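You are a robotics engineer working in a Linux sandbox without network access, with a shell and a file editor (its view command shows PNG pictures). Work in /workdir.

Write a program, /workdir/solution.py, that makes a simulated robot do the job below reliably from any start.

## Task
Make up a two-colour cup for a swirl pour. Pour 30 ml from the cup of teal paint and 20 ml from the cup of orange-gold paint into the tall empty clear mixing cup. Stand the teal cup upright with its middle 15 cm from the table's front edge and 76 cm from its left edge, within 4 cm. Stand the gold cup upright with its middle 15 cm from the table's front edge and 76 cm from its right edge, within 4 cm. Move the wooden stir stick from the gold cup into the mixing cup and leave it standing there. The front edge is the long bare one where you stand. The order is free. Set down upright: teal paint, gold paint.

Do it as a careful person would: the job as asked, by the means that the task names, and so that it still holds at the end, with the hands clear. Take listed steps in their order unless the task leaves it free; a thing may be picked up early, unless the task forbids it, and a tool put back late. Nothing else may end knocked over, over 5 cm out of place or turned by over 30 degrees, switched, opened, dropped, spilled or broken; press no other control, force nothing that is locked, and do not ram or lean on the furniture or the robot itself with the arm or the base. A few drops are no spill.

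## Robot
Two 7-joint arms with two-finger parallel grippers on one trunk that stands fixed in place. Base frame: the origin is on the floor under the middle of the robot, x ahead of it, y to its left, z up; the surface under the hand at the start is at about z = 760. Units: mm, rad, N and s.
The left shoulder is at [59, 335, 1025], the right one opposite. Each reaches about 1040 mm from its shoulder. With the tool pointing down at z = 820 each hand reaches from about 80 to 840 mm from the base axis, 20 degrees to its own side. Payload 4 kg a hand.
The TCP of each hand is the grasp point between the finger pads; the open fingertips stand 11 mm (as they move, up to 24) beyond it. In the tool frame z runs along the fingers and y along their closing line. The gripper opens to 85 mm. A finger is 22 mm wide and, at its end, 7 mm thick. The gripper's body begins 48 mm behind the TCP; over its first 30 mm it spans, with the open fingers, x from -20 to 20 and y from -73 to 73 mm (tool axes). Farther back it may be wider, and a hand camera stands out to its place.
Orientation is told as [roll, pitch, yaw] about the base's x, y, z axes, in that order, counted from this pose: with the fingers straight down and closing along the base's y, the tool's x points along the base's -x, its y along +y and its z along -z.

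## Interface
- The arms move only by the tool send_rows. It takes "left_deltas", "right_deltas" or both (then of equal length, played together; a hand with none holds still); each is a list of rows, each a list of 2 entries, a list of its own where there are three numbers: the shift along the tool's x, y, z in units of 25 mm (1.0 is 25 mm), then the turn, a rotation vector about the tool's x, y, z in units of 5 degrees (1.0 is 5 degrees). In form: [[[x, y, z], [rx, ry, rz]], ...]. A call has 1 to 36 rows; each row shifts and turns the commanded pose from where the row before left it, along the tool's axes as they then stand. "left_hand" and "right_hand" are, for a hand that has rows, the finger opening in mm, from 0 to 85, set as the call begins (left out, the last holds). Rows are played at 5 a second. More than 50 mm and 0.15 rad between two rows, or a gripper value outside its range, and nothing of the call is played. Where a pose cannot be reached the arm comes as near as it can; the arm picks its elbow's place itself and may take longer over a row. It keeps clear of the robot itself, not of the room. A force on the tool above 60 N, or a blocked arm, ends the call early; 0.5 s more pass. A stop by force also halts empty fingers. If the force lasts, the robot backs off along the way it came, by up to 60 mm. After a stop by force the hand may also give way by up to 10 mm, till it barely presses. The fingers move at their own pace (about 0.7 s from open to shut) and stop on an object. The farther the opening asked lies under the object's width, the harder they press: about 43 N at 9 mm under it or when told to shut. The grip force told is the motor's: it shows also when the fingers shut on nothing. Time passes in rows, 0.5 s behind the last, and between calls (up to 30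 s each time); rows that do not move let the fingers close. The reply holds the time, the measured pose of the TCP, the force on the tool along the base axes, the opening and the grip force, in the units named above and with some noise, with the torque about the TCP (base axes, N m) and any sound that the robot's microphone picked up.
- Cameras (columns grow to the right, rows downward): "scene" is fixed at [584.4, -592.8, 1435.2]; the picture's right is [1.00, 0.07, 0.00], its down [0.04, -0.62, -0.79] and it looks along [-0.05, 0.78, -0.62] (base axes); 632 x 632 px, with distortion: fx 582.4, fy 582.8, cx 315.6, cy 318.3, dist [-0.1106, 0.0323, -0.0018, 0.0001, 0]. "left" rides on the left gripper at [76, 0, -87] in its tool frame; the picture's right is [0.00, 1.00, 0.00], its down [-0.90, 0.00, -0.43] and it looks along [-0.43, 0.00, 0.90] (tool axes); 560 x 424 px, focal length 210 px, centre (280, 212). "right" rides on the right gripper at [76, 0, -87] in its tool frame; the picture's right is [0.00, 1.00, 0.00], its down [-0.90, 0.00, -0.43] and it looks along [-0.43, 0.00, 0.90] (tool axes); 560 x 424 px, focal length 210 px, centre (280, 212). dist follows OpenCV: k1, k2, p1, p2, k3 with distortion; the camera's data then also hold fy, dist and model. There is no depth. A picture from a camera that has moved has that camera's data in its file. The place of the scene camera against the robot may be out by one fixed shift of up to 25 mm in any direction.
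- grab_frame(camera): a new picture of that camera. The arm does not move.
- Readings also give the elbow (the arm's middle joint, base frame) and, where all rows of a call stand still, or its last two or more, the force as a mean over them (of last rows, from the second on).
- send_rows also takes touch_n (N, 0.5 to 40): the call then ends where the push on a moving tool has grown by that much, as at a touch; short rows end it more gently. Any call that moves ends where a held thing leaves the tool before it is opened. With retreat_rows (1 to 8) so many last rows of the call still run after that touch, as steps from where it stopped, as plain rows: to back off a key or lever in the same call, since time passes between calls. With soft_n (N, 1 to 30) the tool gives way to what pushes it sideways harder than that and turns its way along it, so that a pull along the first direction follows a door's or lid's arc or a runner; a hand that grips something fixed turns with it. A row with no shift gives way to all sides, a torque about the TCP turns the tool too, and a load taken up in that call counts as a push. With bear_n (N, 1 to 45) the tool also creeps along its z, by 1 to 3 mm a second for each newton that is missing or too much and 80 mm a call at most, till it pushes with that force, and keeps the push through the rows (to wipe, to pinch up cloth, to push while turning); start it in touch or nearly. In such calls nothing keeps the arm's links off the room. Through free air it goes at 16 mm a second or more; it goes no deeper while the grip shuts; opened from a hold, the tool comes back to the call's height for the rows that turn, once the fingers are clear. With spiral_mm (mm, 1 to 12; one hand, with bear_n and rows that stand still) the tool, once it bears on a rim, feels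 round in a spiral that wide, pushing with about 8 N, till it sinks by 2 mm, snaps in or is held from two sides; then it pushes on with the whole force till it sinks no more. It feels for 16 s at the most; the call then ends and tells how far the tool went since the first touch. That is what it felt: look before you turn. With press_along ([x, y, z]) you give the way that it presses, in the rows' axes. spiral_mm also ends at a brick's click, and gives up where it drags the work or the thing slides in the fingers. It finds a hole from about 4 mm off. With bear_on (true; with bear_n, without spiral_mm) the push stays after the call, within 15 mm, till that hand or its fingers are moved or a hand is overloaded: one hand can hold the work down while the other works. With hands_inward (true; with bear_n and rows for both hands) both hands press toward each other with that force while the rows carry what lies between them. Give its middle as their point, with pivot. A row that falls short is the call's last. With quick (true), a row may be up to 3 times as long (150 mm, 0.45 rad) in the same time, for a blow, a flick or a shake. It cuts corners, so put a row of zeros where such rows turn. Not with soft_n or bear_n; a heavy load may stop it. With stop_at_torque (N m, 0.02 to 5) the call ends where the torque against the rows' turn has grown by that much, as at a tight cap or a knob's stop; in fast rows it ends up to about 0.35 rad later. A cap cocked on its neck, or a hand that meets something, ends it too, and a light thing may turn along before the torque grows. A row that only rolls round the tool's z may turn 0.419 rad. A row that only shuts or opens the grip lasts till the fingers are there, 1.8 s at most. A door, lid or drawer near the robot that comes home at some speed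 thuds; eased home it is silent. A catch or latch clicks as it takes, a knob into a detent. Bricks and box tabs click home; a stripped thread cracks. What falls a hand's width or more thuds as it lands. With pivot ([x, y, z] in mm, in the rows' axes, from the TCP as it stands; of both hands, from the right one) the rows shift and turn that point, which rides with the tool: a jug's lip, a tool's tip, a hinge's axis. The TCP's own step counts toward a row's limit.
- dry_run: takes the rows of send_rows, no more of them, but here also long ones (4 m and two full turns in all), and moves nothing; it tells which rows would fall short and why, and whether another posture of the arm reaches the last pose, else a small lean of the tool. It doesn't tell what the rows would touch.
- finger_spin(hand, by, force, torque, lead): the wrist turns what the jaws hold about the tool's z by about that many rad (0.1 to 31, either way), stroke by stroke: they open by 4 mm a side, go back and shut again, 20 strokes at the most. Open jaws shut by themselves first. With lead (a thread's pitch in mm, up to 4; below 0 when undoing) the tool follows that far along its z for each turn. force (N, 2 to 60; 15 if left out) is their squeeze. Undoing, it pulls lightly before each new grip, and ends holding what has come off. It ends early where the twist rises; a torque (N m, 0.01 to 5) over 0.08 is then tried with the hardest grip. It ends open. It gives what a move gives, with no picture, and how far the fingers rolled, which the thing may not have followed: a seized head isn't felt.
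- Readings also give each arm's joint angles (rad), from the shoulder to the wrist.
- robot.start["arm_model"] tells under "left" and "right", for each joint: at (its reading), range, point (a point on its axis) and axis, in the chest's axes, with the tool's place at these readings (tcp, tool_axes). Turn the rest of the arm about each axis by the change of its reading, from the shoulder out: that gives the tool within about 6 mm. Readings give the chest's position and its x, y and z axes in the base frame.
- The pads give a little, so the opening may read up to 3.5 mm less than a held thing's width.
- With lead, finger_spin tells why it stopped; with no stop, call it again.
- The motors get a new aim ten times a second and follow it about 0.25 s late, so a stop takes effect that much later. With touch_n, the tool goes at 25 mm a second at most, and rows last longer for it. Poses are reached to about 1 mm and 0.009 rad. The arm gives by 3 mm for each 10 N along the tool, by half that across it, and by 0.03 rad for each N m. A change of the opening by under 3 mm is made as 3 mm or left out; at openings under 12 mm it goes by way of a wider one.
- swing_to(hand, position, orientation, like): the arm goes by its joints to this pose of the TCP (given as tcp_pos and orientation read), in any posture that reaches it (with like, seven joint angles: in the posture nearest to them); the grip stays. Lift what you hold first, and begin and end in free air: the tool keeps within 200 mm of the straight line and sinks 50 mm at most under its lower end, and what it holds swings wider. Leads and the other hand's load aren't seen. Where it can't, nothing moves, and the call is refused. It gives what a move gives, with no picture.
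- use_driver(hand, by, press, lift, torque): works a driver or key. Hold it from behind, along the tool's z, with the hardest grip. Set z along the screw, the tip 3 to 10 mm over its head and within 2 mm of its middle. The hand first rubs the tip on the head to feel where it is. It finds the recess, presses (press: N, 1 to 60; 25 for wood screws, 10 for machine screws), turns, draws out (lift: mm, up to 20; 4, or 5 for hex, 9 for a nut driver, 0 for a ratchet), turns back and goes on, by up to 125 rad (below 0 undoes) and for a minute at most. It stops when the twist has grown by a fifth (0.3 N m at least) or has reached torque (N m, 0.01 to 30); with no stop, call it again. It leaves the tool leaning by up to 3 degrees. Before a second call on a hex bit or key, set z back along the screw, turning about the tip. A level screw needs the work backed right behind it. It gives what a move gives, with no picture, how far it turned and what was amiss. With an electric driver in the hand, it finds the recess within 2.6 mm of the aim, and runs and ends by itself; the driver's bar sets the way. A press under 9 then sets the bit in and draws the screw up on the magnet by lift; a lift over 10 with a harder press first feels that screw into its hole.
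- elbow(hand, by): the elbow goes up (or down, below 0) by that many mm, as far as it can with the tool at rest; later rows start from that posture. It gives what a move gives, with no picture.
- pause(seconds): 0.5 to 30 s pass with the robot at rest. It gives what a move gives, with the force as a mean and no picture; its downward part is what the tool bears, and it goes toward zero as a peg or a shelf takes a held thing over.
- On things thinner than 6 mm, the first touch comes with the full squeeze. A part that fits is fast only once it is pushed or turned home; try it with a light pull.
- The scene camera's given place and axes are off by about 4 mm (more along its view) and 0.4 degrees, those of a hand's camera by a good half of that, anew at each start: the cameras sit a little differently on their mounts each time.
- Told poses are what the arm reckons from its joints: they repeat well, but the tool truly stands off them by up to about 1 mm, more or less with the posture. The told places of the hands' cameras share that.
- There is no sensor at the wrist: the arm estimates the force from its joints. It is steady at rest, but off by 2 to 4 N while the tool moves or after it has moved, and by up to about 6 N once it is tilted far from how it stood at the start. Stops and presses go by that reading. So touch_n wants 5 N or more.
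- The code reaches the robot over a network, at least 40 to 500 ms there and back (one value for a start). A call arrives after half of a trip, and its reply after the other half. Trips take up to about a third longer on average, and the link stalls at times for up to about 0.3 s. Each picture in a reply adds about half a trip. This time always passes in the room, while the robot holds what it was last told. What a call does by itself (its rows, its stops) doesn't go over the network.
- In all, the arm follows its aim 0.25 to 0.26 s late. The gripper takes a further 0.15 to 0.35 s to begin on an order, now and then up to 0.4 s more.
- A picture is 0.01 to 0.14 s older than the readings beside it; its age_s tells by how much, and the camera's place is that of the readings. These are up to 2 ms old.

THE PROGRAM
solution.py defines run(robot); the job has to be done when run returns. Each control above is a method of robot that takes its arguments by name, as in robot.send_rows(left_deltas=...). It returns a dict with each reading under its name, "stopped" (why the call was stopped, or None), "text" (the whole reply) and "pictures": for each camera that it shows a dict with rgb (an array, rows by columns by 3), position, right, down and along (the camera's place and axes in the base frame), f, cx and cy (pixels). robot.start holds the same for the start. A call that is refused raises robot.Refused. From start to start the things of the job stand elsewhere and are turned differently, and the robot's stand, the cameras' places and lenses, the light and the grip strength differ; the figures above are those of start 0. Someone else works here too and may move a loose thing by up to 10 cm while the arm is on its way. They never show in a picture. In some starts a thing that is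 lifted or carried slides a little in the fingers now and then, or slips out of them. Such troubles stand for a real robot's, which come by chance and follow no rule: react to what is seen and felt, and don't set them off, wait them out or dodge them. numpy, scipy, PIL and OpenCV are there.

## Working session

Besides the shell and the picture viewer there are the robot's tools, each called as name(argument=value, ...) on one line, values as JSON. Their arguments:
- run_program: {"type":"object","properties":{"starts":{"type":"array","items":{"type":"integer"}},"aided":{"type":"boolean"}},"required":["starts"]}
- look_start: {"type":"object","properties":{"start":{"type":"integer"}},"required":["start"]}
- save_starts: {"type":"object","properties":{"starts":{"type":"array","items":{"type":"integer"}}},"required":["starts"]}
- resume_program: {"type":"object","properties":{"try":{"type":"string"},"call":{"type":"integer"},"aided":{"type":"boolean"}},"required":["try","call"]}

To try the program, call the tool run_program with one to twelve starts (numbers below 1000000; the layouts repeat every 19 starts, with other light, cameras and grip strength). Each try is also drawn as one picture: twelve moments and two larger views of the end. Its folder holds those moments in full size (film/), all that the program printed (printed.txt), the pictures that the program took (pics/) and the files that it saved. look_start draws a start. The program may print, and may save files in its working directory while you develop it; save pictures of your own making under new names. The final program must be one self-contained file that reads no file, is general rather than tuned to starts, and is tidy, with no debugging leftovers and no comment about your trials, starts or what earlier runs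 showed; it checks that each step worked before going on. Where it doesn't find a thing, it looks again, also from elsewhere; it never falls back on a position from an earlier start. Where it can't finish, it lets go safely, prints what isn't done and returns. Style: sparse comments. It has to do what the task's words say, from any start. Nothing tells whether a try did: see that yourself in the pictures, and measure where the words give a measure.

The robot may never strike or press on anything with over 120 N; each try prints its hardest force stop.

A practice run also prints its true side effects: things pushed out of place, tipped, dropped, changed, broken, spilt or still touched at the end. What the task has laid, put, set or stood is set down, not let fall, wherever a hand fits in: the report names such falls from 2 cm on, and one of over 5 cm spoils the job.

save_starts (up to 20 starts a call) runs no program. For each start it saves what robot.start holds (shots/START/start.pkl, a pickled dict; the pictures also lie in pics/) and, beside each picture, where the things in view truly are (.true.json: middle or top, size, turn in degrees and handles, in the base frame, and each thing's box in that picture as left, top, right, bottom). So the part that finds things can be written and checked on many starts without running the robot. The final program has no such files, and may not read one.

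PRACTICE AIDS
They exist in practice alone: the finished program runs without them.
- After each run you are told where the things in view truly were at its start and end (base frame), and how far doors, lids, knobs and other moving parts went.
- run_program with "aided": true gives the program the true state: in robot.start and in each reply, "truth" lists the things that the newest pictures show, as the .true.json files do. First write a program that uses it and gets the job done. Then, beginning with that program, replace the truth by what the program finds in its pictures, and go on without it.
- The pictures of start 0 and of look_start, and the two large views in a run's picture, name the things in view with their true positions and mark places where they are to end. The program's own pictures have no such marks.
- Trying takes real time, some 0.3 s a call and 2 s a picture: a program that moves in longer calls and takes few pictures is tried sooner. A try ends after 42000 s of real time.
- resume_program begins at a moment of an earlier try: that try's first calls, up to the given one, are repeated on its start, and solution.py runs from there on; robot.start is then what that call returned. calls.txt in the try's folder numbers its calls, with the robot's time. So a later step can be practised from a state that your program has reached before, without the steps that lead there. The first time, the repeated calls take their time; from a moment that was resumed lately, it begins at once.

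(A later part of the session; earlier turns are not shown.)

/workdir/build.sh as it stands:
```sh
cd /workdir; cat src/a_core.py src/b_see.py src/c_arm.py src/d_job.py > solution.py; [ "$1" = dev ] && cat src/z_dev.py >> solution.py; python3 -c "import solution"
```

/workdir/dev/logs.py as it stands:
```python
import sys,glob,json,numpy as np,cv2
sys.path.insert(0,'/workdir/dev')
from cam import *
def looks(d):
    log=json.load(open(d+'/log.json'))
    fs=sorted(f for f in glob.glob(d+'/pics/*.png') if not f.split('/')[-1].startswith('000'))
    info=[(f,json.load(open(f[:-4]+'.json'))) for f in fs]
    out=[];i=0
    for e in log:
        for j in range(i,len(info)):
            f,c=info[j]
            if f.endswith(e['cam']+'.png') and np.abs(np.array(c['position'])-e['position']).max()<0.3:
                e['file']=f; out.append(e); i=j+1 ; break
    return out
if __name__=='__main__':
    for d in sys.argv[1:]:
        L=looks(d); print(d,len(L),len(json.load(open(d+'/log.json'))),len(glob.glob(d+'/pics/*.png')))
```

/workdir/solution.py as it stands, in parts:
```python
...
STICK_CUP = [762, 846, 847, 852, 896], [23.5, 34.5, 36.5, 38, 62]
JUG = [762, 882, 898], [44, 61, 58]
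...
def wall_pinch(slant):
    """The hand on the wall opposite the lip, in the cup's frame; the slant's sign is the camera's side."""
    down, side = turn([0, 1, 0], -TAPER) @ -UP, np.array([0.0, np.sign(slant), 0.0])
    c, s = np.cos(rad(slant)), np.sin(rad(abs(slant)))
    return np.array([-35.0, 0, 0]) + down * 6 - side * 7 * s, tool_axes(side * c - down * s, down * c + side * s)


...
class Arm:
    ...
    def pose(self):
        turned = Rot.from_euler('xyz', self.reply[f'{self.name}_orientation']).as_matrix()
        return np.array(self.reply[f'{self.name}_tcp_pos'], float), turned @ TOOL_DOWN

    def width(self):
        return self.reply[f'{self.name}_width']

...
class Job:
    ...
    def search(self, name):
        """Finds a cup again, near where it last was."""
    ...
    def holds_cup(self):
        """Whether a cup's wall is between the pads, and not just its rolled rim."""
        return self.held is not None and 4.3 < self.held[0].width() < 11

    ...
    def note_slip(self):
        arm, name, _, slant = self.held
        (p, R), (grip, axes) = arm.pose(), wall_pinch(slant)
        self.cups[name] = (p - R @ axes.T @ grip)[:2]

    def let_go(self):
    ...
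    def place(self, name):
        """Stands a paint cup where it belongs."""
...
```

```bash
cd /workdir; sh build.sh; cat >> solution.py <<'E'


def run(robot):
    job = Job(robot); arm = job.right
    job.plate = np.array([728., -501]); job.front = np.array([342., 2])
    job.goals = {'teal': np.array([492., 152]), 'gold': np.array([492., -148])}
    job.cups = {'teal': np.array([742., -489]), 'gold': np.array([834., -130]), 'mixing': np.array([702., 13])}
    job.sticks = {'gold': 97}
    job.others = [(np.array(o, float), STICK_CUP) for o in ([819, 255], [826, 56], [826, -39])] + [(np.array([847., -265]), JUG)]
    grip, axes = wall_pinch(15)
    def show(tag):
        t = [t for t in robot.grab_frame(camera='right')['truth'] if t['name'] == 'teal paint cup']
        p, R = arm.pose()
        print(tag, arm.reply['clock'], p.round(), arm.width(), arm.reply['right_contact_force'], t and (t[0]['centre'], t[0].get('tilt')), job.cups['teal'])
    job.held = arm, 'teal', -65, 15
    show('start')
    print(job.holds_cup())
    job.note_slip()
    job.let_go()
    show('let go')
    job.search('teal')
    show('found')
    job.place('teal')
    show('placed')
E
```

```text
(no output)
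```

resume_program(try="026_start25", call=209, aided=true)

```text
start 25: the program ran to its end; ended at 359 s after 28 calls; force stops 0; side effects: stick teal is still touched; picture: runs/029_start25/film.png
truly, at the start (base frame, mm): teal paint cup middle [821.0, 154.0, 806.0], turned -90.0 degrees; empty mixing cup middle [702.0, 13.0, 806.0], turned 128.0 degrees; bare table front top [467.0, 0.0, 760.0], turned -90.0 degrees; gold paint cup middle [834.0, -130.0, 806.0], turned -90.0 degrees; gold stir stick middle [831.0, -111.0, 831.0], turned -173.0 degrees; cup pour top [702.0, 13.0, 766.0], turned 128.0 degrees
truly, at the end (base frame, mm): teal paint cup middle [493.0, 153.0, 804.0], turned -54.0 degrees; empty mixing cup middle [702.0, 13.0, 806.0], turned 128.0 degrees; bare table front top [467.0, 0.0, 760.0], turned -90.0 degrees; gold paint cup middle [834.0, -130.0, 806.0], turned -90.0 degrees; gold stir stick middle [831.0, -111.0, 831.0], turned -173.0 degrees; cup pour top [702.0, 13.0, 766.0], turned 128.0 degrees; teal stir stick middle [559.0, 392.0, 935.0], turned -154.0 degrees; kitchen scale tare button middle [639.0, -555.0, 781.0], slid to -0.0 (shut 0.0, open 2.0); kitchen scale middle [725.0, -500.0, 771.0], turned -90.0 degrees; small riser cup middle [720.0, 550.0, 788.0], turned -90.0 degrees; copper stir stick middle [816.0, 273.0, 830.0], turned -169.0 degrees; copper paint cup middle [819.0, 255.0, 806.0], turned -90.0 degrees; white stir stick middle [824.0, -247.0, 825.0], turned -103.0 degrees; blank canvas middle [805.0, 635.0, 819.0], turned -90.0 degrees; measuring jug middle [847.0, -265.0, 822.0], turned 133.0 degrees; spinner switch middle [608.0, -760.0, 784.0], turned to -12.0 degrees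 (shut -12.0, open 12.0)
truly, parts that move: kitchen scale tare button slides from 0 (shut) to 2 (open) mm: -0 at the start, -0 to -0 on the way, -0 at the end; spinner switch turns from -12 (shut) to 12 (open) degrees: -12 at the start, -12 to -12 on the way, -12 at the end
start 327.4 [471. 183. 857.] 3.4 [1.4, -2.2, 0.7] ([486.0, 131.0, 810.0], 26) [ 742. -489.]
False
let go 331.2 [443. 168. 952.] 22.0 [1.6, -1.4, 0.2] ([490.0, 106.0, 804.0], 0) [487.51282435 153.04364127]
found 336.2 [ 338.  192. 1019.] 0.0 [0.6, -2.8, -1.4] ([490.0, 106.0, 804.0], 0) [489.51282435 105.04364127]
placed 359.2 [ 522. -418.  987.] 22.0 [1.3, -1.4, -1.3] ([493.0, 153.0, 804.0], 0) [492. 151.]
```

```bash
cd /workdir; sh build.sh; tail -20 solution.py; python3 -m pyflakes solution.py 2>&1 | head
```

```text
        items += [f'standing the {name} cup in its place' for name in MILLILITRES if name not in self.placed]
        return items + ['standing the stick in the mixing cup'] * ('mixing' not in self.sticks)


def run(robot):
    job = Job(robot)
    try:
        job.measure_table()
        job.find_scale()
        job.survey()
        job.add_colour('teal', stick_into='teal')
        job.add_colour('gold', stick_into='mixing')
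        job.check_places()
    except Trouble as trouble:
        print(f'Stopping: {trouble}.')
        with contextlib.suppress(Trouble):
            if job.front is not None:
                job.free_hands()
    undone = job.undone()
    print(f"Not done: {'; '.join(undone)}." if undone else 'The job is done.')
python3.13: No module named pyflakes
```

run_program(starts=[4998,4999,5000,5001,5002,5003,5004,5005,5006,5007,5011,5014])

```text
start 4998: the program ran to its end; ended at 412 s after 240 calls; force stops 0; side effects: none; picture: runs/030_start4998/film.png
truly, at the start (base frame, mm): teal paint cup middle [821.0, 154.0, 806.0], turned -90.0 degrees; empty mixing cup middle [691.0, 19.0, 806.0], turned 140.0 degrees; bare table front top [467.0, 0.0, 760.0], turned -90.0 degrees; gold paint cup middle [834.0, -130.0, 806.0], turned -90.0 degrees; gold stir stick middle [831.0, -111.0, 831.0], turned -173.0 degrees; cup pour top [691.0, 19.0, 766.0], turned 140.0 degrees
truly, at the end (base frame, mm): teal paint cup middle [490.0, 152.0, 804.0], turned -89.0 degrees; empty mixing cup middle [691.0, 19.0, 806.0], turned 140.0 degrees; bare table front top [467.0, 0.0, 760.0], turned -90.0 degrees; gold paint cup middle [490.0, -146.0, 804.0], turned -83.0 degrees; gold stir stick middle [691.0, 40.0, 833.0], turned -178.0 degrees; cup pour top [691.0, 19.0, 766.0], turned 140.0 degrees; kitchen scale tare button middle [639.0, -555.0, 781.0], slid to -0.0 (shut 0.0, open 2.0); teal stir stick middle [491.0, 171.0, 828.0], turned -179.0 degrees; kitchen scale middle [725.0, -500.0, 771.0], turned -90.0 degrees; small riser cup middle [720.0, 550.0, 788.0], turned -90.0 degrees; copper stir stick middle [816.0, 273.0, 830.0], turned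 -168.0 degrees; white stir stick middle [823.0, -248.0, 825.0], turned -103.0 degrees; copper paint cup middle [819.0, 255.0, 806.0], turned -90.0 degrees; blank canvas middle [805.0, 635.0, 819.0], turned -90.0 degrees; measuring jug middle [847.0, -265.0, 822.0], turned 133.0 degrees; spinner switch middle [608.0, -760.0, 784.0], turned to -12.0 degrees (shut -12.0, open 12.0)
truly, parts that move: spinner switch turns from -12 (shut) to 12 (open) degrees: -12 at the start, -12 to -12 on the way, -12 at the end; kitchen scale tare button slides from 0 (shut) to 2 (open) mm: -0 at the start, -0 to -0 on the way, -0 at the end; spinner plate turns from 0 (shut) to 360 (open) degrees: -0 at the start, -0 to -0 on the way, -0 at the end; gold bottle lid turns from 0 (shut) to 150 (open) degrees: 0 at the start, 0 to 0 on the way, 0 at the end
Poured 31.8 ml of teal paint (82 g before, 47 g after).
Poured 20.0 ml of gold paint (66 g before, 44 g after).
The job is done.

start 4999: the program ran to its end; ended at 440 s after 240 calls; force stops 0; side effects: none; picture: runs/030_start4999/film.png
truly, at the start (base frame, mm): teal paint cup middle [721.0, 104.0, 806.0], turned -90.0 degrees; empty mixing cup middle [551.0, -65.0, 806.0], turned 175.0 degrees; bare table front top [367.0, -50.0, 760.0], turned -90.0 degrees; gold paint cup middle [733.0, -180.0, 806.0], turned -90.0 degrees; gold stir stick middle [731.0, -161.0, 831.0], turned -173.0 degrees; cup pour top [551.0, -65.0, 766.0], turned 175.0 degrees; white stir stick middle [723.0, -298.0, 825.0], turned -103.0 degrees; teal stir stick middle [723.0, 124.0, 831.0], turned 176.0 degrees; measuring jug middle [747.0, -315.0, 822.0], turned 133.0 degrees; violet stir stick middle [733.0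, 24.0, 831.0], turned 161.0 degrees; copper stir stick middle [716.0, 224.0, 831.0], turned -169.0 degrees; kitchen scale tare button middle [539.0, -605.0, 781.0], slid to -0.0 (shut 0.0, open 2.0); copper paint cup middle [719.0, 205.0, 806.0], turned -90.0 degrees; violet paint cup middle [726.0, 6.0, 806.0], turned -90.0 degrees; kitchen scale middle [625.0, -550.0, 771.0], turned -90.0 degrees; berry stir stick middle [723.0, -69.0, 831.0], turned -171.0 degrees
truly, at the end (base frame, mm): teal paint cup middle [395.0, 102.0, 804.0], turned -91.0 degrees; empty mixing cup middle [551.0, -65.0, 806.0], turned 175.0 degrees; bare table front top [367.0, -50.0, 760.0], turned -90.0 degrees; gold paint cup middle [392.0, -193.0, 804.0], turned -90.0 degrees; gold stir stick middle [553.0, -44.0, 833.0], turned 177.0 degrees; cup pour top [551.0, -65.0, 766.0], turned 175.0 degrees; kitchen scale tare button middle [539.0, -605.0, 781.0], slid to -0.0 (shut 0.0, open 2.0); kitchen scale middle [625.0, -550.0, 771.0], turned -90.0 degrees; white stir stick middle [723.0, -298.0, 825.0], turned -103.0 degrees; teal stir stick middle [396.0, 124.0, 831.0], turned 178.0 degrees; measuring jug middle [747.0, -315.0, 822.0], turned 133.0 degrees; drip tray middle [705.0, 585.0, 773.0], turned -90.0 degrees; spinner switch middle [508.0, -810.0, 784.0], turned to -12.0 degrees (shut -12.0, open 12.0); spinner plate middle [665.0, -810.0, 819.0], turned to -0.0 degrees (shut 0.0, open 360.0); paint spinner middle [665.0, -810.0, 815.0], turned -90.0 degrees
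truly, parts that move: kitchen scale tare button slides from 0 (shut) to 2 (open) mm: -0 at the start, -0 to -0 on the way, -0 at the end; spinner switch turns from -12 (shut) to 12 (open) degrees: -12 at the start, -12 to -12 on the way, -12 at the end; spinner plate turns from 0 (shut) to 360 (open) degrees: -0 at the start, -0 to -0 on the way, -0 at the end; gold bottle lid turns from 0 (shut) to 150 (open) degrees: 0 at the start, 0 to 0 on the way, 0 at the end
Poured 30.0 ml of teal paint (73 g before, 40 g after).
Poured 20.0 ml of gold paint (67 g before, 45 g after).
The job is done.

start 5000: the program ran to its end; ended at 433 s after 264 calls; force stops 0; side effects: none; picture: runs/030_start5000/film.png
truly, at the start (base frame, mm): teal paint cup middle [771.0, 154.0, 806.0], turned -90.0 degrees; empty mixing cup middle [642.0, 15.0, 806.0], turned 111.0 degrees; bare table front top [417.0, 0.0, 760.0], turned -90.0 degrees; gold paint cup middle [784.0, -130.0, 806.0], turned -90.0 degrees; gold stir stick middle [781.0, -111.0, 831.0], turned -173.0 degrees; cup pour top [642.0, 15.0, 766.0], turned 111.0 degrees
truly, at the end (base frame, mm): teal paint cup middle [443.0, 151.0, 804.0], turned -86.0 degrees; empty mixing cup middle [642.0, 15.0, 806.0], turned 111.0 degrees; bare table front top [417.0, 0.0, 760.0], turned -90.0 degrees; gold paint cup middle [442.0, -146.0, 804.0], turned -91.0 degrees; gold stir stick middle [637.0, 35.0, 832.0], turned -166.0 degrees; cup pour top [642.0, 15.0, 766.0], turned 111.0 degrees; kitchen scale tare button middle [589.0, -555.0, 781.0], slid to -0.0 (shut 0.0, open 2.0); kitchen scale middle [675.0, -500.0, 771.0], turned -90.0 degrees; small riser cup middle [670.0, 550.0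, 788.0], turned -90.0 degrees; teal stir stick middle [441.0, 169.0, 828.0], turned -176.0 degrees; copper stir stick middle [766.0, 273.0, 830.0], turned -168.0 degrees; white stir stick middle [773.0, -248.0, 825.0], turned -103.0 degrees; copper paint cup middle [769.0, 255.0, 806.0], turned -90.0 degrees; measuring jug middle [797.0, -265.0, 822.0], turned 133.0 degrees; blank canvas middle [755.0, 635.0, 819.0], turned -90.0 degrees; drip tray middle [755.0, 635.0, 773.0], turned -90.0 degrees
truly, parts that move: spinner switch turns from -12 (shut) to 12 (open) degrees: -12 at the start, -12 to -12 on the way, -12 at the end; kitchen scale tare button slides from 0 (shut) to 2 (open) mm: -0 at the start, -0 to -0 on the way, -0 at the end; spinner plate turns from 0 (shut) to 360 (open) degrees: -0 at the start, -0 to -0 on the way, -0 at the end; gold bottle lid turns from 0 (shut) to 150 (open) degrees: 0 at the start, 0 to 0 on the way, 0 at the end
Poured 30.0 ml of teal paint (80 g before, 47 g after).
Poured 20.0 ml of gold paint (55 g before, 33 g after).
Looking again: the gold cup is not where it was.
The job is done.

start 5001: the program ran to its end; ended at 399 s after 240 calls; force stops 0; side effects: none; picture: runs/030_start5001/film.png
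truly, at the start (base frame, mm): teal paint cup middle [721.0, 154.0, 806.0], turned -90.0 degrees; empty mixing cup middle [597.0, 10.0, 806.0], turned 104.0 degrees; bare table front top [367.0, 0.0, 760.0], turned -90.0 degrees; gold paint cup middle [734.0, -130.0, 806.0], turned -90.0 degrees; gold stir stick middle [731.0, -111.0, 831.0], turned -173.0 degrees; cup pour top [597.0, 10.0, 766.0], turned 104.0 degrees; small riser cup middle [620.0, 550.0, 788.0], turned -90.0 degrees
truly, at the end (base frame, mm): teal paint cup middle [392.0, 152.0, 804.0], turned -81.0 degrees; empty mixing cup middle [597.0, 10.0, 806.0], turned 104.0 degrees; bare table front top [367.0, 0.0, 760.0], turned -90.0 degrees; gold paint cup middle [395.0, -145.0, 804.0], turned -72.0 degrees; gold stir stick middle [596.0, 32.0, 833.0], turned -178.0 degrees; cup pour top [597.0, 10.0, 766.0], turned 104.0 degrees; kitchen scale tare button middle [539.0, -555.0, 781.0], slid to -0.0 (shut 0.0, open 2.0); kitchen scale middle [625.0, -500.0, 771.0], turned -90.0 degrees; small riser cup middle [620.0, 550.0, 788.0], turned -90.0 degrees; copper stir stick middle [716.0, 273.0, 830.0], turned -169.0 degrees; white stir stick middle [724.0, -247.0, 825.0], turned -103.0 degrees; copper paint cup middle [719.0, 255.0, 806.0], turned -90.0 degrees; teal stir stick middle [396.0, 175.0, 831.0], turned 171.0 degrees; measuring jug middle [747.0, -265.0, 822.0], turned 133.0 degrees; blank canvas middle [705.0, 635.0, 819.0], turned -90.0 degrees; small riser cup middle [790.0, 550.0, 788.0], turned -90.0 degrees
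truly, parts that move: spinner switch turns from -12 (shut) to 12 (open) degrees: -12 at the start, -12 to -12 on the way, -12 at the end; spinner plate turns from 0 (shut) to 360 (open) degrees: -0 at the start, -0 to -0 on the way, -0 at the end; kitchen scale tare button slides from 0 (shut) to 2 (open) mm: -0 at the start, -0 to -0 on the way, -0 at the end; gold bottle lid turns from 0 (shut) to 150 (open) degrees: 0 at the start, 0 to 0 on the way, 0 at the end
Poured 28.2 ml of teal paint (72 g before, 41 g after).
Poured 20.0 ml of gold paint (71 g before, 49 g after).
The job is done.

start 5002: the program ran to its end; ended at 425 s after 240 calls; force stops 0; side effects: none; picture: runs/030_start5002/film.png
truly, at the start (base frame, mm): teal paint cup middle [721.0, 104.0, 806.0], turned -90.0 degrees; empty mixing cup middle [557.0, -46.0, 806.0], turned 179.0 degrees; bare table front top [367.0, -50.0, 760.0], turned -90.0 degrees; gold paint cup middle [733.0, -180.0, 806.0], turned -90.0 degrees; gold stir stick middle [731.0, -161.0, 831.0], turned -173.0 degrees; cup pour top [557.0, -46.0, 766.0], turned 179.0 degrees; small riser cup middle [620.0, 670.0, 788.0], turned -90.0 degrees; small riser cup middle [620.0, 500.0, 788.0], turned -90.0 degrees; blank canvas middle [705.0, 585.0, 819.0], turned -90.0 degrees; drip tray middle [705.0, 585.0, 773.0], turned -90.0 degrees; white stir stick middle [723.0, -298.0, 825.0], turned -103.0 degrees
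truly, at the end (base frame, mm): teal paint cup middle [390.0, 99.0, 804.0], turned -79.0 degrees; empty mixing cup middle [557.0, -46.0, 806.0], turned 179.0 degrees; bare table front top [367.0, -50.0, 760.0], turned -90.0 degrees; gold paint cup middle [390.0, -196.0, 804.0], turned -83.0 degrees; gold stir stick middle [557.0, -25.0, 832.0], turned -178.0 degrees; cup pour top [557.0, -46.0, 766.0], turned 179.0 degrees; kitchen scale tare button middle [539.0, -605.0, 781.0], slid to -0.0 (shut 0.0, open 2.0); kitchen scale middle [625.0, -550.0, 771.0], turned -90.0 degrees; small riser cup middle [620.0, 500.0, 788.0], turned -90.0 degrees; copper stir stick middle [716.0, 223.0, 830.0], turned -169.0 degrees; white stir stick middle [723.0, -298.0, 825.0], turned -103.0 degrees; copper paint cup middle [719.0, 205.0, 806.0], turned -90.0 degrees; measuring jug middle [747.0, -315.0, 822.0], turned 133.0 degrees; teal stir stick middle [388.0, 118.0, 828.0], turned -176.0 degrees; blank canvas middle [705.0, 585.0, 819.0], turned -90.0 degrees; small riser cup middle [790.0, 500.0, 788.0], turned -90.0 degrees
truly, parts that move: spinner switch turns from -12 (shut) to 12 (open) degrees: -12 at the start, -12 to -12 on the way, -12 at the end; kitchen scale tare button slides from 0 (shut) to 2 (open) mm: -0 at the start, -0 to -0 on the way, -0 at the end; spinner plate turns from 0 (shut) to 360 (open) degrees: -0 at the start, -0 to -0 on the way, -0 at the end; gold bottle lid turns from 0 (shut) to 150 (open) degrees: 0 at the start, 0 to 0 on the way, 0 at the end
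Poured 30.0 ml of teal paint (65 g before, 32 g after).
Poured 19.1 ml of gold paint (66 g before, 45 g after).
The job is done.

start 5003: the program ran to its end; ended at 428 s after 240 calls; force stops 0; side effects: none; picture: runs/030_start5003/film.png
truly, at the start (base frame, mm): teal paint cup middle [821.0, 154.0, 806.0], turned -90.0 degrees; empty mixing cup middle [702.0, 13.0, 806.0], turned 128.0 degrees; bare table front top [467.0, 0.0, 760.0], turned -90.0 degrees; gold paint cup middle [834.0, -130.0, 806.0], turned -90.0 degrees; gold stir stick middle [831.0, -111.0, 831.0], turned -173.0 degrees; cup pour top [702.0, 13.0, 766.0], turned 128.0 degrees
truly, at the end (base frame, mm): teal paint cup middle [493.0, 150.0, 804.0], turned -85.0 degrees; empty mixing cup middle [702.0, 13.0, 806.0], turned 128.0 degrees; bare table front top [467.0, 0.0, 760.0], turned -90.0 degrees; gold paint cup middle [491.0, -149.0, 804.0], turned -85.0 degrees; gold stir stick middle [702.0, 35.0, 833.0], turned -177.0 degrees; cup pour top [702.0, 13.0, 766.0], turned 128.0 degrees; kitchen scale tare button middle [639.0, -555.0, 781.0], slid to -0.0 (shut 0.0, open 2.0); teal stir stick middle [490.0, 168.0, 828.0], turned -176.0 degrees; kitchen scale middle [725.0, -500.0, 771.0], turned -90.0 degrees; copper stir stick middle [816.0, 273.0, 830.0], turned -168.0 degrees; copper paint cup middle [819.0, 255.0, 806.0], turned -90.0 degrees; white stir stick middle [823.0, -248.0, 825.0], turned -103.0 degrees; blank canvas middle [805.0, 635.0, 819.0], turned -90.0 degrees; measuring jug middle [847.0, -265.0, 822.0], turned 133.0 degrees; spinner switch middle [608.0, -760.0, 784.0], turned to -12.0 degrees (shut -12.0, open 12.0); drip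 tray middle [805.0, 635.0, 773.0], turned -90.0 degrees
truly, parts that move: spinner switch turns from -12 (shut) to 12 (open) degrees: -12 at the start, -12 to -12 on the way, -12 at the end; kitchen scale tare button slides from 0 (shut) to 2 (open) mm: -0 at the start, -0 to -0 on the way, -0 at the end; spinner plate turns from 0 (shut) to 360 (open) degrees: -0 at the start, -0 to -0 on the way, -0 at the end; gold bottle lid turns from 0 (shut) to 150 (open) degrees: 0 at the start, 0 to 0 on the way, 0 at the end
Poured 30.9 ml of teal paint (78 g before, 44 g after).
Poured 19.1 ml of gold paint (67 g before, 46 g after).
The job is done.

start 5004: the program ran to its end; ended at 414 s after 240 calls; force stops 0; side effects: none; picture: runs/030_start5004/film.png
truly, at the start (base frame, mm): teal paint cup middle [721.0, 104.0, 806.0], turned -90.0 degrees; empty mixing cup middle [599.0, -31.0, 806.0], turned 90.0 degrees; bare table front top [367.0, -50.0, 760.0], turned -90.0 degrees; gold paint cup middle [734.0, -180.0, 806.0], turned -90.0 degrees; gold stir stick middle [731.0, -161.0, 831.0], turned -173.0 degrees; cup pour top [599.0, -31.0, 766.0], turned 90.0 degrees; small riser cup middle [620.0, 670.0, 788.0], turned -90.0 degrees; small riser cup middle [620.0, 500.0, 788.0], turned -90.0 degrees; blank canvas middle [705.0, 585.0, 819.0], turned -90.0 degrees; drip tray middle [705.0, 585.0, 773.0], turned -90.0 degrees; white stir stick middle [724.0, -297.0, 825.0], turned -103.0 degrees
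truly, at the end (base frame, mm): teal paint cup middle [402.0, 112.0, 804.0], turned -55.0 degrees; empty mixing cup middle [599.0, -31.0, 806.0], turned 90.0 degrees; bare table front top [367.0, -50.0, 760.0], turned -90.0 degrees; gold paint cup middle [394.0, -193.0, 804.0], turned -63.0 degrees; gold stir stick middle [597.0, -13.0, 830.0], turned -171.0 degrees; cup pour top [599.0, -31.0, 766.0], turned 90.0 degrees; kitchen scale tare button middle [539.0, -605.0, 781.0], slid to -0.0 (shut 0.0, open 2.0); kitchen scale middle [625.0, -550.0, 771.0], turned -90.0 degrees; small riser cup middle [620.0, 500.0, 788.0], turned -90.0 degrees; copper stir stick middle [716.0, 223.0, 830.0], turned -169.0 degrees; teal stir stick middle [402.0, 131.0, 828.0], turned -179.0 degrees; white stir stick middle [724.0, -297.0, 825.0], turned -103.0 degrees; copper paint cup middle [719.0, 205.0, 806.0], turned -90.0 degrees; measuring jug middle [747.0, -315.0, 822.0], turned 133.0 degrees; blank canvas middle [705.0, 585.0, 819.0], turned -90.0 degrees; small riser cup middle [790.0, 500.0, 788.0], turned -90.0 degrees
truly, parts that move: spinner switch turns from -12 (shut) to 12 (open) degrees: -12 at the start, -12 to -12 on the way, -12 at the end; kitchen scale tare button slides from 0 (shut) to 2 (open) mm: -0 at the start, -0 to -0 on the way, -0 at the end; spinner plate turns from 0 (shut) to 360 (open) degrees: -0 at the start, -0 to -0 on the way, -0 at the end; gold bottle lid turns from 0 (shut) to 150 (open) degrees: 0 at the start, 0 to 0 on the way, 0 at the end
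Poured 29.1 ml of teal paint (75 g before, 43 g after).
Poured 20.0 ml of gold paint (62 g before, 40 g after).
The job is done.

start 5005: the program ran to its end; ended at 403 s after 240 calls; force stops 0; side effects: none; picture: runs/030_start5005/film.png
truly, at the start (base frame, mm): teal paint cup middle [771.0, 154.0, 806.0], turned -90.0 degrees; empty mixing cup middle [614.0, 17.0, 806.0], turned 97.0 degrees; bare table front top [417.0, 0.0, 760.0], turned -90.0 degrees; gold paint cup middle [784.0, -130.0, 806.0], turned -90.0 degrees; gold stir stick middle [781.0, -111.0, 831.0], turned -173.0 degrees; cup pour top [614.0, 17.0, 766.0], turned 97.0 degrees
truly, at the end (base frame, mm): teal paint cup middle [444.0, 156.0, 804.0], turned -55.0 degrees; empty mixing cup middle [614.0, 17.0, 806.0], turned 97.0 degrees; bare table front top [417.0, 0.0, 760.0], turned -90.0 degrees; gold paint cup middle [443.0, -146.0, 804.0], turned -53.0 degrees; gold stir stick middle [614.0, 36.0, 831.0], turned -175.0 degrees; cup pour top [614.0, 17.0, 766.0], turned 97.0 degrees; kitchen scale tare button middle [589.0, -555.0, 781.0], slid to -0.0 (shut 0.0, open 2.0); kitchen scale middle [675.0, -500.0, 771.0], turned -90.0 degrees; small riser cup middle [670.0, 550.0, 788.0], turned -90.0 degrees; teal stir stick middle [451.0, 173.0, 828.0], turned 162.0 degrees; copper stir stick middle [766.0, 273.0, 830.0], turned -168.0 degrees; white stir stick middle [774.0, -247.0, 825.0], turned -103.0 degrees; copper paint cup middle [769.0, 255.0, 806.0], turned -90.0 degrees; measuring jug middle [797.0, -265.0, 822.0], turned 133.0 degrees; blank canvas middle [755.0, 635.0, 819.0], turned -90.0 degrees; drip tray middle [755.0, 635.0, 773.0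], turned -90.0 degrees
truly, parts that move: spinner switch turns from -12 (shut) to 12 (open) degrees: -12 at the start, -12 to -12 on the way, -12 at the end; kitchen scale tare button slides from 0 (shut) to 2 (open) mm: -0 at the start, -0 to -0 on the way, -0 at the end; spinner plate turns from 0 (shut) to 360 (open) degrees: -0 at the start, -0 to -0 on the way, -0 at the end; gold bottle lid turns from 0 (shut) to 150 (open) degrees: 0 at the start, 0 to 0 on the way, 0 at the end
Poured 30.0 ml of teal paint (65 g before, 32 g after).
Poured 18.2 ml of gold paint (66 g before, 46 g after).
The job is done.

start 5006: the program ran to its end; ended at 416 s after 240 calls; force stops 0; side effects: none; picture: runs/030_start5006/film.png
truly, at the start (base frame, mm): teal paint cup middle [771.0, 154.0, 806.0], turned -90.0 degrees; empty mixing cup middle [624.0, -18.0, 806.0], turned 49.0 degrees; bare table front top [417.0, 0.0, 760.0], turned -90.0 degrees; gold paint cup middle [784.0, -130.0, 806.0], turned -90.0 degrees; gold stir stick middle [781.0, -111.0, 831.0], turned -173.0 degrees; cup pour top [624.0, -18.0, 766.0], turned 49.0 degrees
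truly, at the end (base frame, mm): teal paint cup middle [449.0, 152.0, 804.0], turned -57.0 degrees; empty mixing cup middle [624.0, -18.0, 806.0], turned 49.0 degrees; bare table front top [417.0, 0.0, 760.0], turned -90.0 degrees; gold paint cup middle [442.0, -152.0, 804.0], turned -65.0 degrees; gold stir stick middle [622.0, 2.0, 832.0], turned -171.0 degrees; cup pour top [624.0, -18.0, 766.0], turned 49.0 degrees; kitchen scale tare button middle [589.0, -555.0, 781.0], slid to -0.0 (shut 0.0, open 2.0); kitchen scale middle [675.0, -500.0, 771.0], turned -90.0 degrees; small riser cup middle [670.0, 550.0, 788.0], turned -90.0 degrees; teal stir stick middle [449.0, 170.0, 828.0], turned -180.0 degrees; copper stir stick middle [766.0, 273.0, 830.0], turned -169.0 degrees; white stir stick middle [774.0, -247.0, 825.0], turned -103.0 degrees; copper paint cup middle [769.0, 255.0, 806.0], turned -90.0 degrees; measuring jug middle [797.0, -265.0, 822.0], turned 133.0 degrees; blank canvas middle [755.0, 635.0, 819.0], turned -90.0 degrees; drip tray middle [755.0, 635.0, 773.0], turned -90.0 degrees
truly, parts that move: spinner switch turns from -12 (shut) to 12 (open) degrees: -12 at the start, -12 to -12 on the way, -12 at the end; kitchen scale tare button slides from 0 (shut) to 2 (open) mm: -0 at the start, -0 to -0 on the way, -0 at the end; spinner plate turns from 0 (shut) to 360 (open) degrees: -0 at the start, -0 to -0 on the way, -0 at the end; gold bottle lid turns from 0 (shut) to 150 (open) degrees: 0 at the start, 0 to 0 on the way, 0 at the end
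Poured 29.1 ml of teal paint (77 g before, 45 g after).
Poured 19.1 ml of gold paint (60 g before, 39 g after).
The job is done.

start 5007: the program ran to its end; ended at 382 s after 240 calls; force stops 0; side effects: none; picture: runs/030_start5007/film.png
truly, at the start (base frame, mm): teal paint cup middle [721.0, 104.0, 806.0], turned -90.0 degrees; empty mixing cup middle [577.0, -47.0, 806.0], turned 86.0 degrees; bare table front top [367.0, -50.0, 760.0], turned -90.0 degrees; gold paint cup middle [733.0, -180.0, 806.0], turned -90.0 degrees; gold stir stick middle [731.0, -161.0, 831.0], turned -173.0 degrees; cup pour top [577.0, -47.0, 766.0], turned 86.0 degrees; teal stir stick middle [723.0, 124.0, 831.0], turned 176.0 degrees; copper stir stick middle [716.0, 224.0, 831.0], turned -169.0 degrees; copper paint cup middle [719.0, 205.0, 806.0], turned -90.0 degrees; violet stir stick middle [733.0, 24.0, 831.0], turned 161.0 degrees
truly, at the end (base frame, mm): teal paint cup middle [400.0, 103.0, 804.0], turned -71.0 degrees; empty mixing cup middle [577.0, -47.0, 806.0], turned 86.0 degrees; bare table front top [367.0, -50.0, 760.0], turned -90.0 degrees; gold paint cup middle [393.0, -196.0, 804.0], turned -63.0 degrees; gold stir stick middle [577.0, -27.0, 832.0], turned -179.0 degrees; cup pour top [577.0, -47.0, 766.0], turned 86.0 degrees; kitchen scale tare button middle [539.0, -605.0, 781.0], slid to -0.0 (shut 0.0, open 2.0); kitchen scale middle [625.0, -550.0, 771.0], turned -90.0 degrees; copper stir stick middle [716.0, 223.0, 830.0], turned -168.0 degrees; white stir stick middle [723.0, -298.0, 825.0], turned -103.0 degrees; copper paint cup middle [719.0, 205.0, 806.0], turned -90.0 degrees; teal stir stick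 middle [400.0, 122.0, 828.0], turned -179.0 degrees; measuring jug middle [747.0, -315.0, 822.0], turned 133.0 degrees; drip tray middle [705.0, 585.0, 773.0], turned -90.0 degrees; spinner switch middle [508.0, -810.0, 784.0], turned to -12.0 degrees (shut -12.0, open 12.0); spinner plate middle [665.0, -810.0, 819.0], turned to -0.0 degrees (shut 0.0, open 360.0)
truly, parts that move: spinner switch turns from -12 (shut) to 12 (open) degrees: -12 at the start, -12 to -12 on the way, -12 at the end; kitchen scale tare button slides from 0 (shut) to 2 (open) mm: -0 at the start, -0 to -0 on the way, -0 at the end; spinner plate turns from 0 (shut) to 360 (open) degrees: -0 at the start, -0 to -0 on the way, -0 at the end; gold bottle lid turns from 0 (shut) to 150 (open) degrees: 0 at the start, 0 to 0 on the way, 0 at the end
Poured 30.0 ml of teal paint (76 g before, 43 g after).
Poured 19.1 ml of gold paint (69 g before, 48 g after).
The job is done.

start 5011: the program ran to its end; ended at 389 s after 240 calls; force stops 0; side effects: none; picture: runs/030_start5011/film.png
truly, at the start (base frame, mm): teal paint cup middle [821.0, 154.0, 806.0], turned -90.0 degrees; empty mixing cup middle [698.0, -17.0, 806.0], turned 134.0 degrees; bare table front top [467.0, 0.0, 760.0], turned -90.0 degrees; gold paint cup middle [834.0, -130.0, 806.0], turned -90.0 degrees; gold stir stick middle [831.0, -111.0, 831.0], turned -173.0 degrees; cup pour top [698.0, -17.0, 766.0], turned 134.0 degrees
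truly, at the end (base frame, mm): teal paint cup middle [495.0, 156.0, 804.0], turned -87.0 degrees; empty mixing cup middle [698.0, -17.0, 806.0], turned 134.0 degrees; bare table front top [467.0, 0.0, 760.0], turned -90.0 degrees; gold paint cup middle [495.0, -146.0, 804.0], turned -83.0 degrees; gold stir stick middle [697.0, 2.0, 830.0], turned -174.0 degrees; cup pour top [698.0, -17.0, 766.0], turned 134.0 degrees; kitchen scale tare button middle [639.0, -555.0, 781.0], slid to -0.0 (shut 0.0, open 2.0); teal stir stick middle [495.0, 175.0, 828.0], turned -179.0 degrees; kitchen scale middle [725.0, -500.0, 771.0], turned -90.0 degrees; copper stir stick middle [816.0, 273.0, 830.0], turned -168.0 degrees; white stir stick middle [823.0, -248.0, 825.0], turned -103.0 degrees; copper paint cup middle [819.0, 255.0, 806.0], turned -90.0 degrees; measuring jug middle [847.0, -265.0, 822.0], turned 133.0 degrees; spinner switch middle [608.0, -760.0, 784.0], turned to -12.0 degrees (shut -12.0, open 12.0); drip tray middle [805.0, 635.0, 773.0], turned -90.0 degrees
truly, parts that move: spinner switch turns from -12 (shut) to 12 (open) degrees: -12 at the start, -12 to -12 on the way, -12 at the end; kitchen scale tare button slides from 0 (shut) to 2 (open) mm: -0 at the start, -0 to -0 on the way, -0 at the end; spinner plate turns from 0 (shut) to 360 (open) degrees: -0 at the start, -0 to -0 on the way, -0 at the end; gold bottle lid turns from 0 (shut) to 150 (open) degrees: 0 at the start, 0 to 0 on the way, 0 at the end
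Poured 30.0 ml of teal paint (81 g before, 48 g after).
Poured 20.0 ml of gold paint (55 g before, 33 g after).
The job is done.

start 5014: the program ran to its end; ended at 418 s after 240 calls; force stops 0; side effects: none; picture: runs/030_start5014/film.png
truly, at the start (base frame, mm): teal paint cup middle [821.0, 204.0, 806.0], turned -90.0 degrees; empty mixing cup middle [702.0, 52.0, 806.0], turned -53.0 degrees; bare table front top [468.0, 50.0, 760.0], turned -90.0 degrees; gold paint cup middle [834.0, -80.0, 806.0], turned -90.0 degrees; gold stir stick middle [831.0, -61.0, 831.0], turned -173.0 degrees; cup pour top [702.0, 52.0, 766.0], turned -53.0 degrees
truly, at the end (base frame, mm): teal paint cup middle [495.0, 202.0, 804.0], turned -63.0 degrees; empty mixing cup middle [702.0, 52.0, 806.0], turned -53.0 degrees; bare table front top [468.0, 50.0, 760.0], turned -90.0 degrees; gold paint cup middle [491.0, -97.0, 804.0], turned -70.0 degrees; gold stir stick middle [705.0, 73.0, 833.0], turned 175.0 degrees; cup pour top [702.0, 52.0, 766.0], turned -53.0 degrees; kitchen scale tare button middle [639.0, -505.0, 781.0], slid to -0.0 (shut 0.0, open 2.0); teal stir stick middle [496.0, 221.0, 828.0], turned -179.0 degrees; kitchen scale middle [725.0, -450.0, 771.0], turned -90.0 degrees; copper stir stick middle [816.0, 323.0, 830.0], turned -168.0 degrees; copper paint cup middle [819.0, 305.0, 806.0], turned -90.0 degrees; white stir stick middle [824.0, -198.0, 825.0], turned -103.0 degrees; measuring jug middle [847.0, -215.0, 822.0], turned 133.0 degrees; spinner switch middle [608.0, -710.0, 784.0], turned to -12.0 degrees (shut -12.0, open 12.0); drip tray middle [805.0, 685.0, 773.0], turned -90.0 degrees; spinner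 plate middle [765.0, -710.0, 819.0], turned to -0.0 degrees (shut 0.0, open 360.0)
truly, parts that move: spinner switch turns from -12 (shut) to 12 (open) degrees: -12 at the start, -12 to -12 on the way, -12 at the end; kitchen scale tare button slides from 0 (shut) to 2 (open) mm: -0 at the start, -0 to -0 on the way, -0 at the end; spinner plate turns from 0 (shut) to 360 (open) degrees: -0 at the start, -0 to -0 on the way, -0 at the end; gold bottle lid turns from 0 (shut) to 150 (open) degrees: 0 at the start, 0 to 0 on the way, 0 at the end
Poured 30.9 ml of teal paint (87 g before, 53 g after).
Poured 20.0 ml of gold paint (71 g before, 49 g after).
The job is done.
```

View /workdir/runs/030_start5000/film.png

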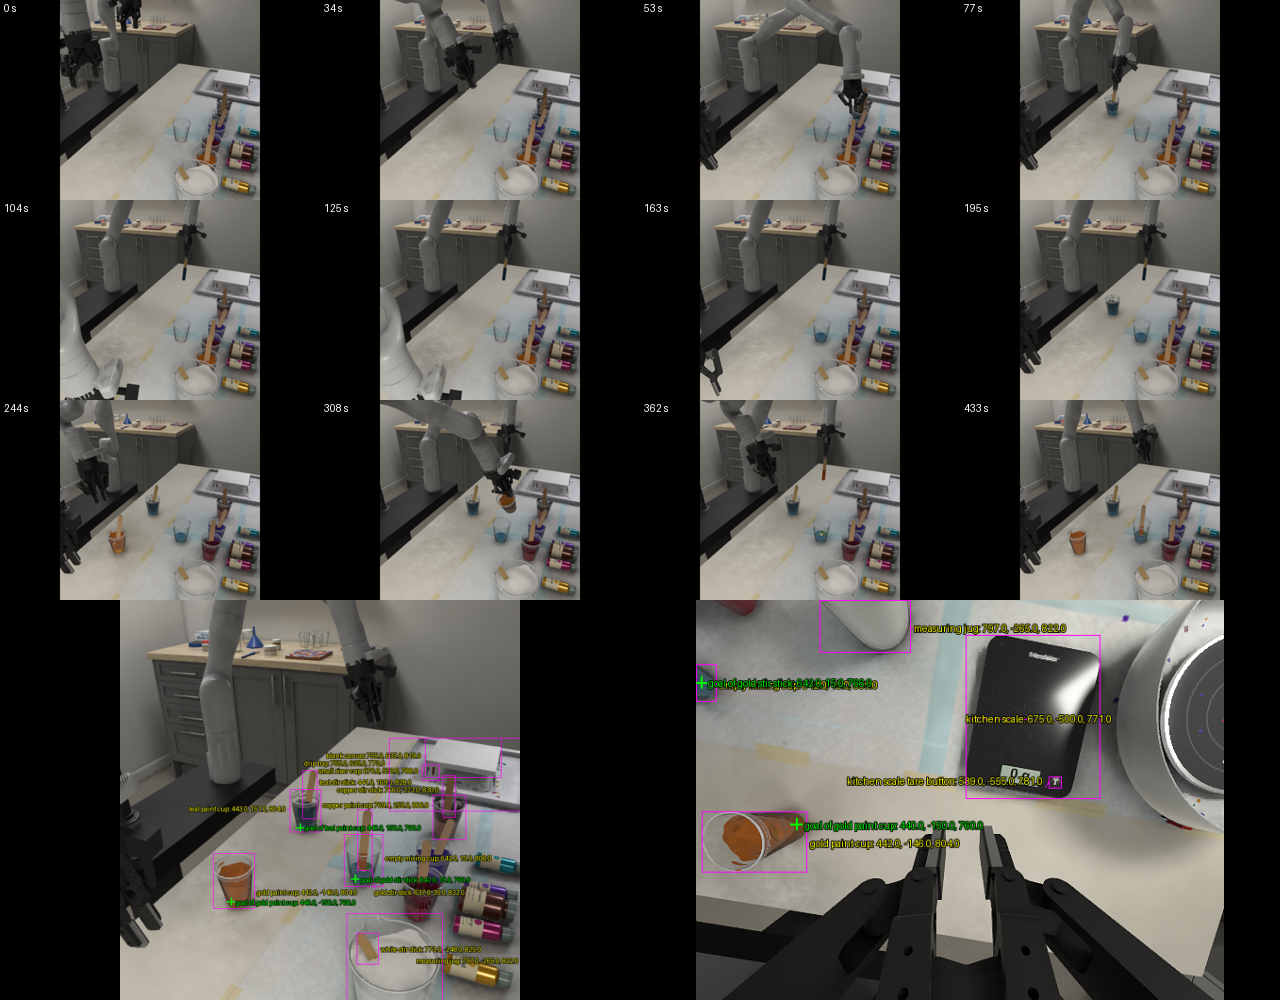

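```bash
cd /workdir; sed -n 195,266p runs/030_start5000/calls.txt | tr '\n' ';'; echo; ls runs/030_start5000/pics | grep png | tail -28 | tr '\n' ' '; ls runs/030_start5000/film; cat dev/mont.py
```

```text
195 333.4 s send_rows;196 335.8 s send_rows;197 335.9 s grab_frame;198 338.3 s send_rows;199 339.1 s send_rows;200 339.2 s grab_frame;201 339.5 s grab_frame;202 339.7 s grab_frame;203 340.9 s send_rows;204 341.0 s dry_run;205 343.3 s send_rows;206 343.4 s grab_frame;207 344.6 s pause;208 346.2 s send_rows;209 346.4 s grab_frame;210 348.3 s send_rows;211 348.4 s dry_run;212 349.5 s send_rows;213 351.2 s send_rows;214 352.1 s swing_to;215 354.1 s send_rows;216 354.3 s grab_frame;217 355.8 s send_rows;218 356.0 s grab_frame;219 357.5 s send_rows;220 357.6 s grab_frame;221 360.5 s send_rows;222 360.7 s grab_frame;223 362.2 s send_rows;224 362.3 s grab_frame;225 363.9 s send_rows;226 364.0 s grab_frame;227 368.9 s send_rows;228 369.0 s dry_run;229 371.2 s send_rows;230 371.4 s grab_frame;231 372.6 s pause;232 374.2 s send_rows;233 374.4 s grab_frame;234 376.9 s send_rows;235 378.5 s send_rows;236 380.0 s send_rows;237 383.8 s send_rows;238 385.0 s pause;239 387.0 s send_rows;240 388.5 s send_rows;241 390.9 s send_rows;242 391.0 s grab_frame;243 394.0 s send_rows;244 394.1 s dry_run;245 398.3 s send_rows;246 398.4 s grab_frame;247 399.7 s pause;248 401.7 s send_rows;249 403.9 s send_rows;250 405.4 s send_rows;251 407.0 s send_rows;252 409.0 s send_rows;253 409.2 s grab_frame;254 412.6 s send_rows;255 413.7 s send_rows;256 416.9 s send_rows;257 417.0 s grab_frame;258 420.5 s send_rows;259 421.6 s send_rows;260 425.6 s send_rows;261 425.7 s grab_frame;262 428.5 s send_rows;263 428.6 s grab_frame;264 433.3 s send_rows;
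196_right.png 199_right.png 200_right.png 201_right.png 206_right.png 209_right.png 215_right.png 218_right.png 231_right.png 234_right.png 235_right.png 236_right.png 241_right.png 244_right.png 251_right.png 253_right.png 255_right.png 257_right.png 260_right.png 262_right.png 266_right.png 269_right.png 279_right.png 283_left.png 291_left.png 295_left.png 299_left.png 302_left.png 00_0s.png
01_34s.png
02_53s.png
03_77s.png
04_104s.png
05_125s.png
06_163s.png
07_195s.png
08_244s.png
09_308s.png
10_362s.png
11_433s.png
import sys,cv2,numpy as np,glob
# mont.py out cols scale [crop=x0,y0,x1,y1] files...
out,cols,scale=sys.argv[1],int(sys.argv[2]),float(sys.argv[3]); a=sys.argv[4:]
crop=None
if a[0].startswith('crop='): crop=list(map(int,a[0][5:].split(','))); a=a[1:]
ims=[]
for f in a:
    im=cv2.imread(f)
    if crop: im=im[crop[1]:crop[3],crop[0]:crop[2]]
    im=cv2.resize(im,None,fx=scale,fy=scale,interpolation=cv2.INTER_CUBIC if scale>=1 else cv2.INTER_AREA)
    cv2.putText(im,f.split('/')[-1][:-4],(3,14),0,0.5,(0,255,255),1); ims.append(im)
h=max(i.shape[0] for i in ims); w=max(i.shape[1] for i in ims)
ims=[cv2.copyMakeBorder(i,0,h-i.shape[0],0,w-i.shape[1],0) for i in ims]
while len(ims)%cols: ims.append(np.zeros_like(ims[0]))
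cv2.imwrite(out,np.vstack([np.hstack(ims[k:k+cols]) for k in range(0,len(ims),cols)]))
```

```bash
cd /workdir; P=runs/030_start5000/pics; python3 dev/mont.py dev/a.png 3 0.9 $P/215_right.png $P/218_right.png $P/231_right.png $P/241_right.png $P/251_right.png $P/253_right.png $P/244_right.png $P/266_right.png $P/269_right.png; ls $P | grep png | tr '\n' ' '; cat dev/lib.py
```

```text
000_left.png 000_right.png 000_scene.png 003_left.png 006_right.png 010_right.png 012_right.png 015_right.png 017_right.png 022_left.png 026_left.png 037_left.png 041_left.png 044_left.png 058_right.png 061_right.png 073_right.png 076_right.png 077_right.png 078_right.png 083_right.png 086_right.png 093_right.png 096_right.png 110_right.png 114_right.png 115_right.png 116_right.png 120_right.png 123_right.png 134_right.png 139_left.png 147_left.png 151_right.png 155_right.png 165_right.png 169_left.png 172_left.png 183_right.png 186_right.png 196_right.png 199_right.png 200_right.png 201_right.png 206_right.png 209_right.png 215_right.png 218_right.png 231_right.png 234_right.png 235_right.png 236_right.png 241_right.png 244_right.png 251_right.png 253_right.png 255_right.png 257_right.png 260_right.png 262_right.png 266_right.png 269_right.png 279_right.png 283_left.png 291_left.png 295_left.png 299_left.png 302_left.png import sys,os,time,pickle; sys.path.insert(0,'/workdir/dev')
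from logs import *
import cam
for f in ('a_core','b_see'): exec(open(f'/workdir/src/{f}.py').read())
def shot_of(e): return prepare(load(e['file']),e['width'])
def key(n): return 'empty mixing cup' if n.startswith('mix') else n+' paint cup'
def dirs(*pats): return [d for p in pats for d in sorted(glob.glob('/workdir/runs/'+p))]
np.set_printoptions(suppress=True,precision=2,linewidth=200)
```

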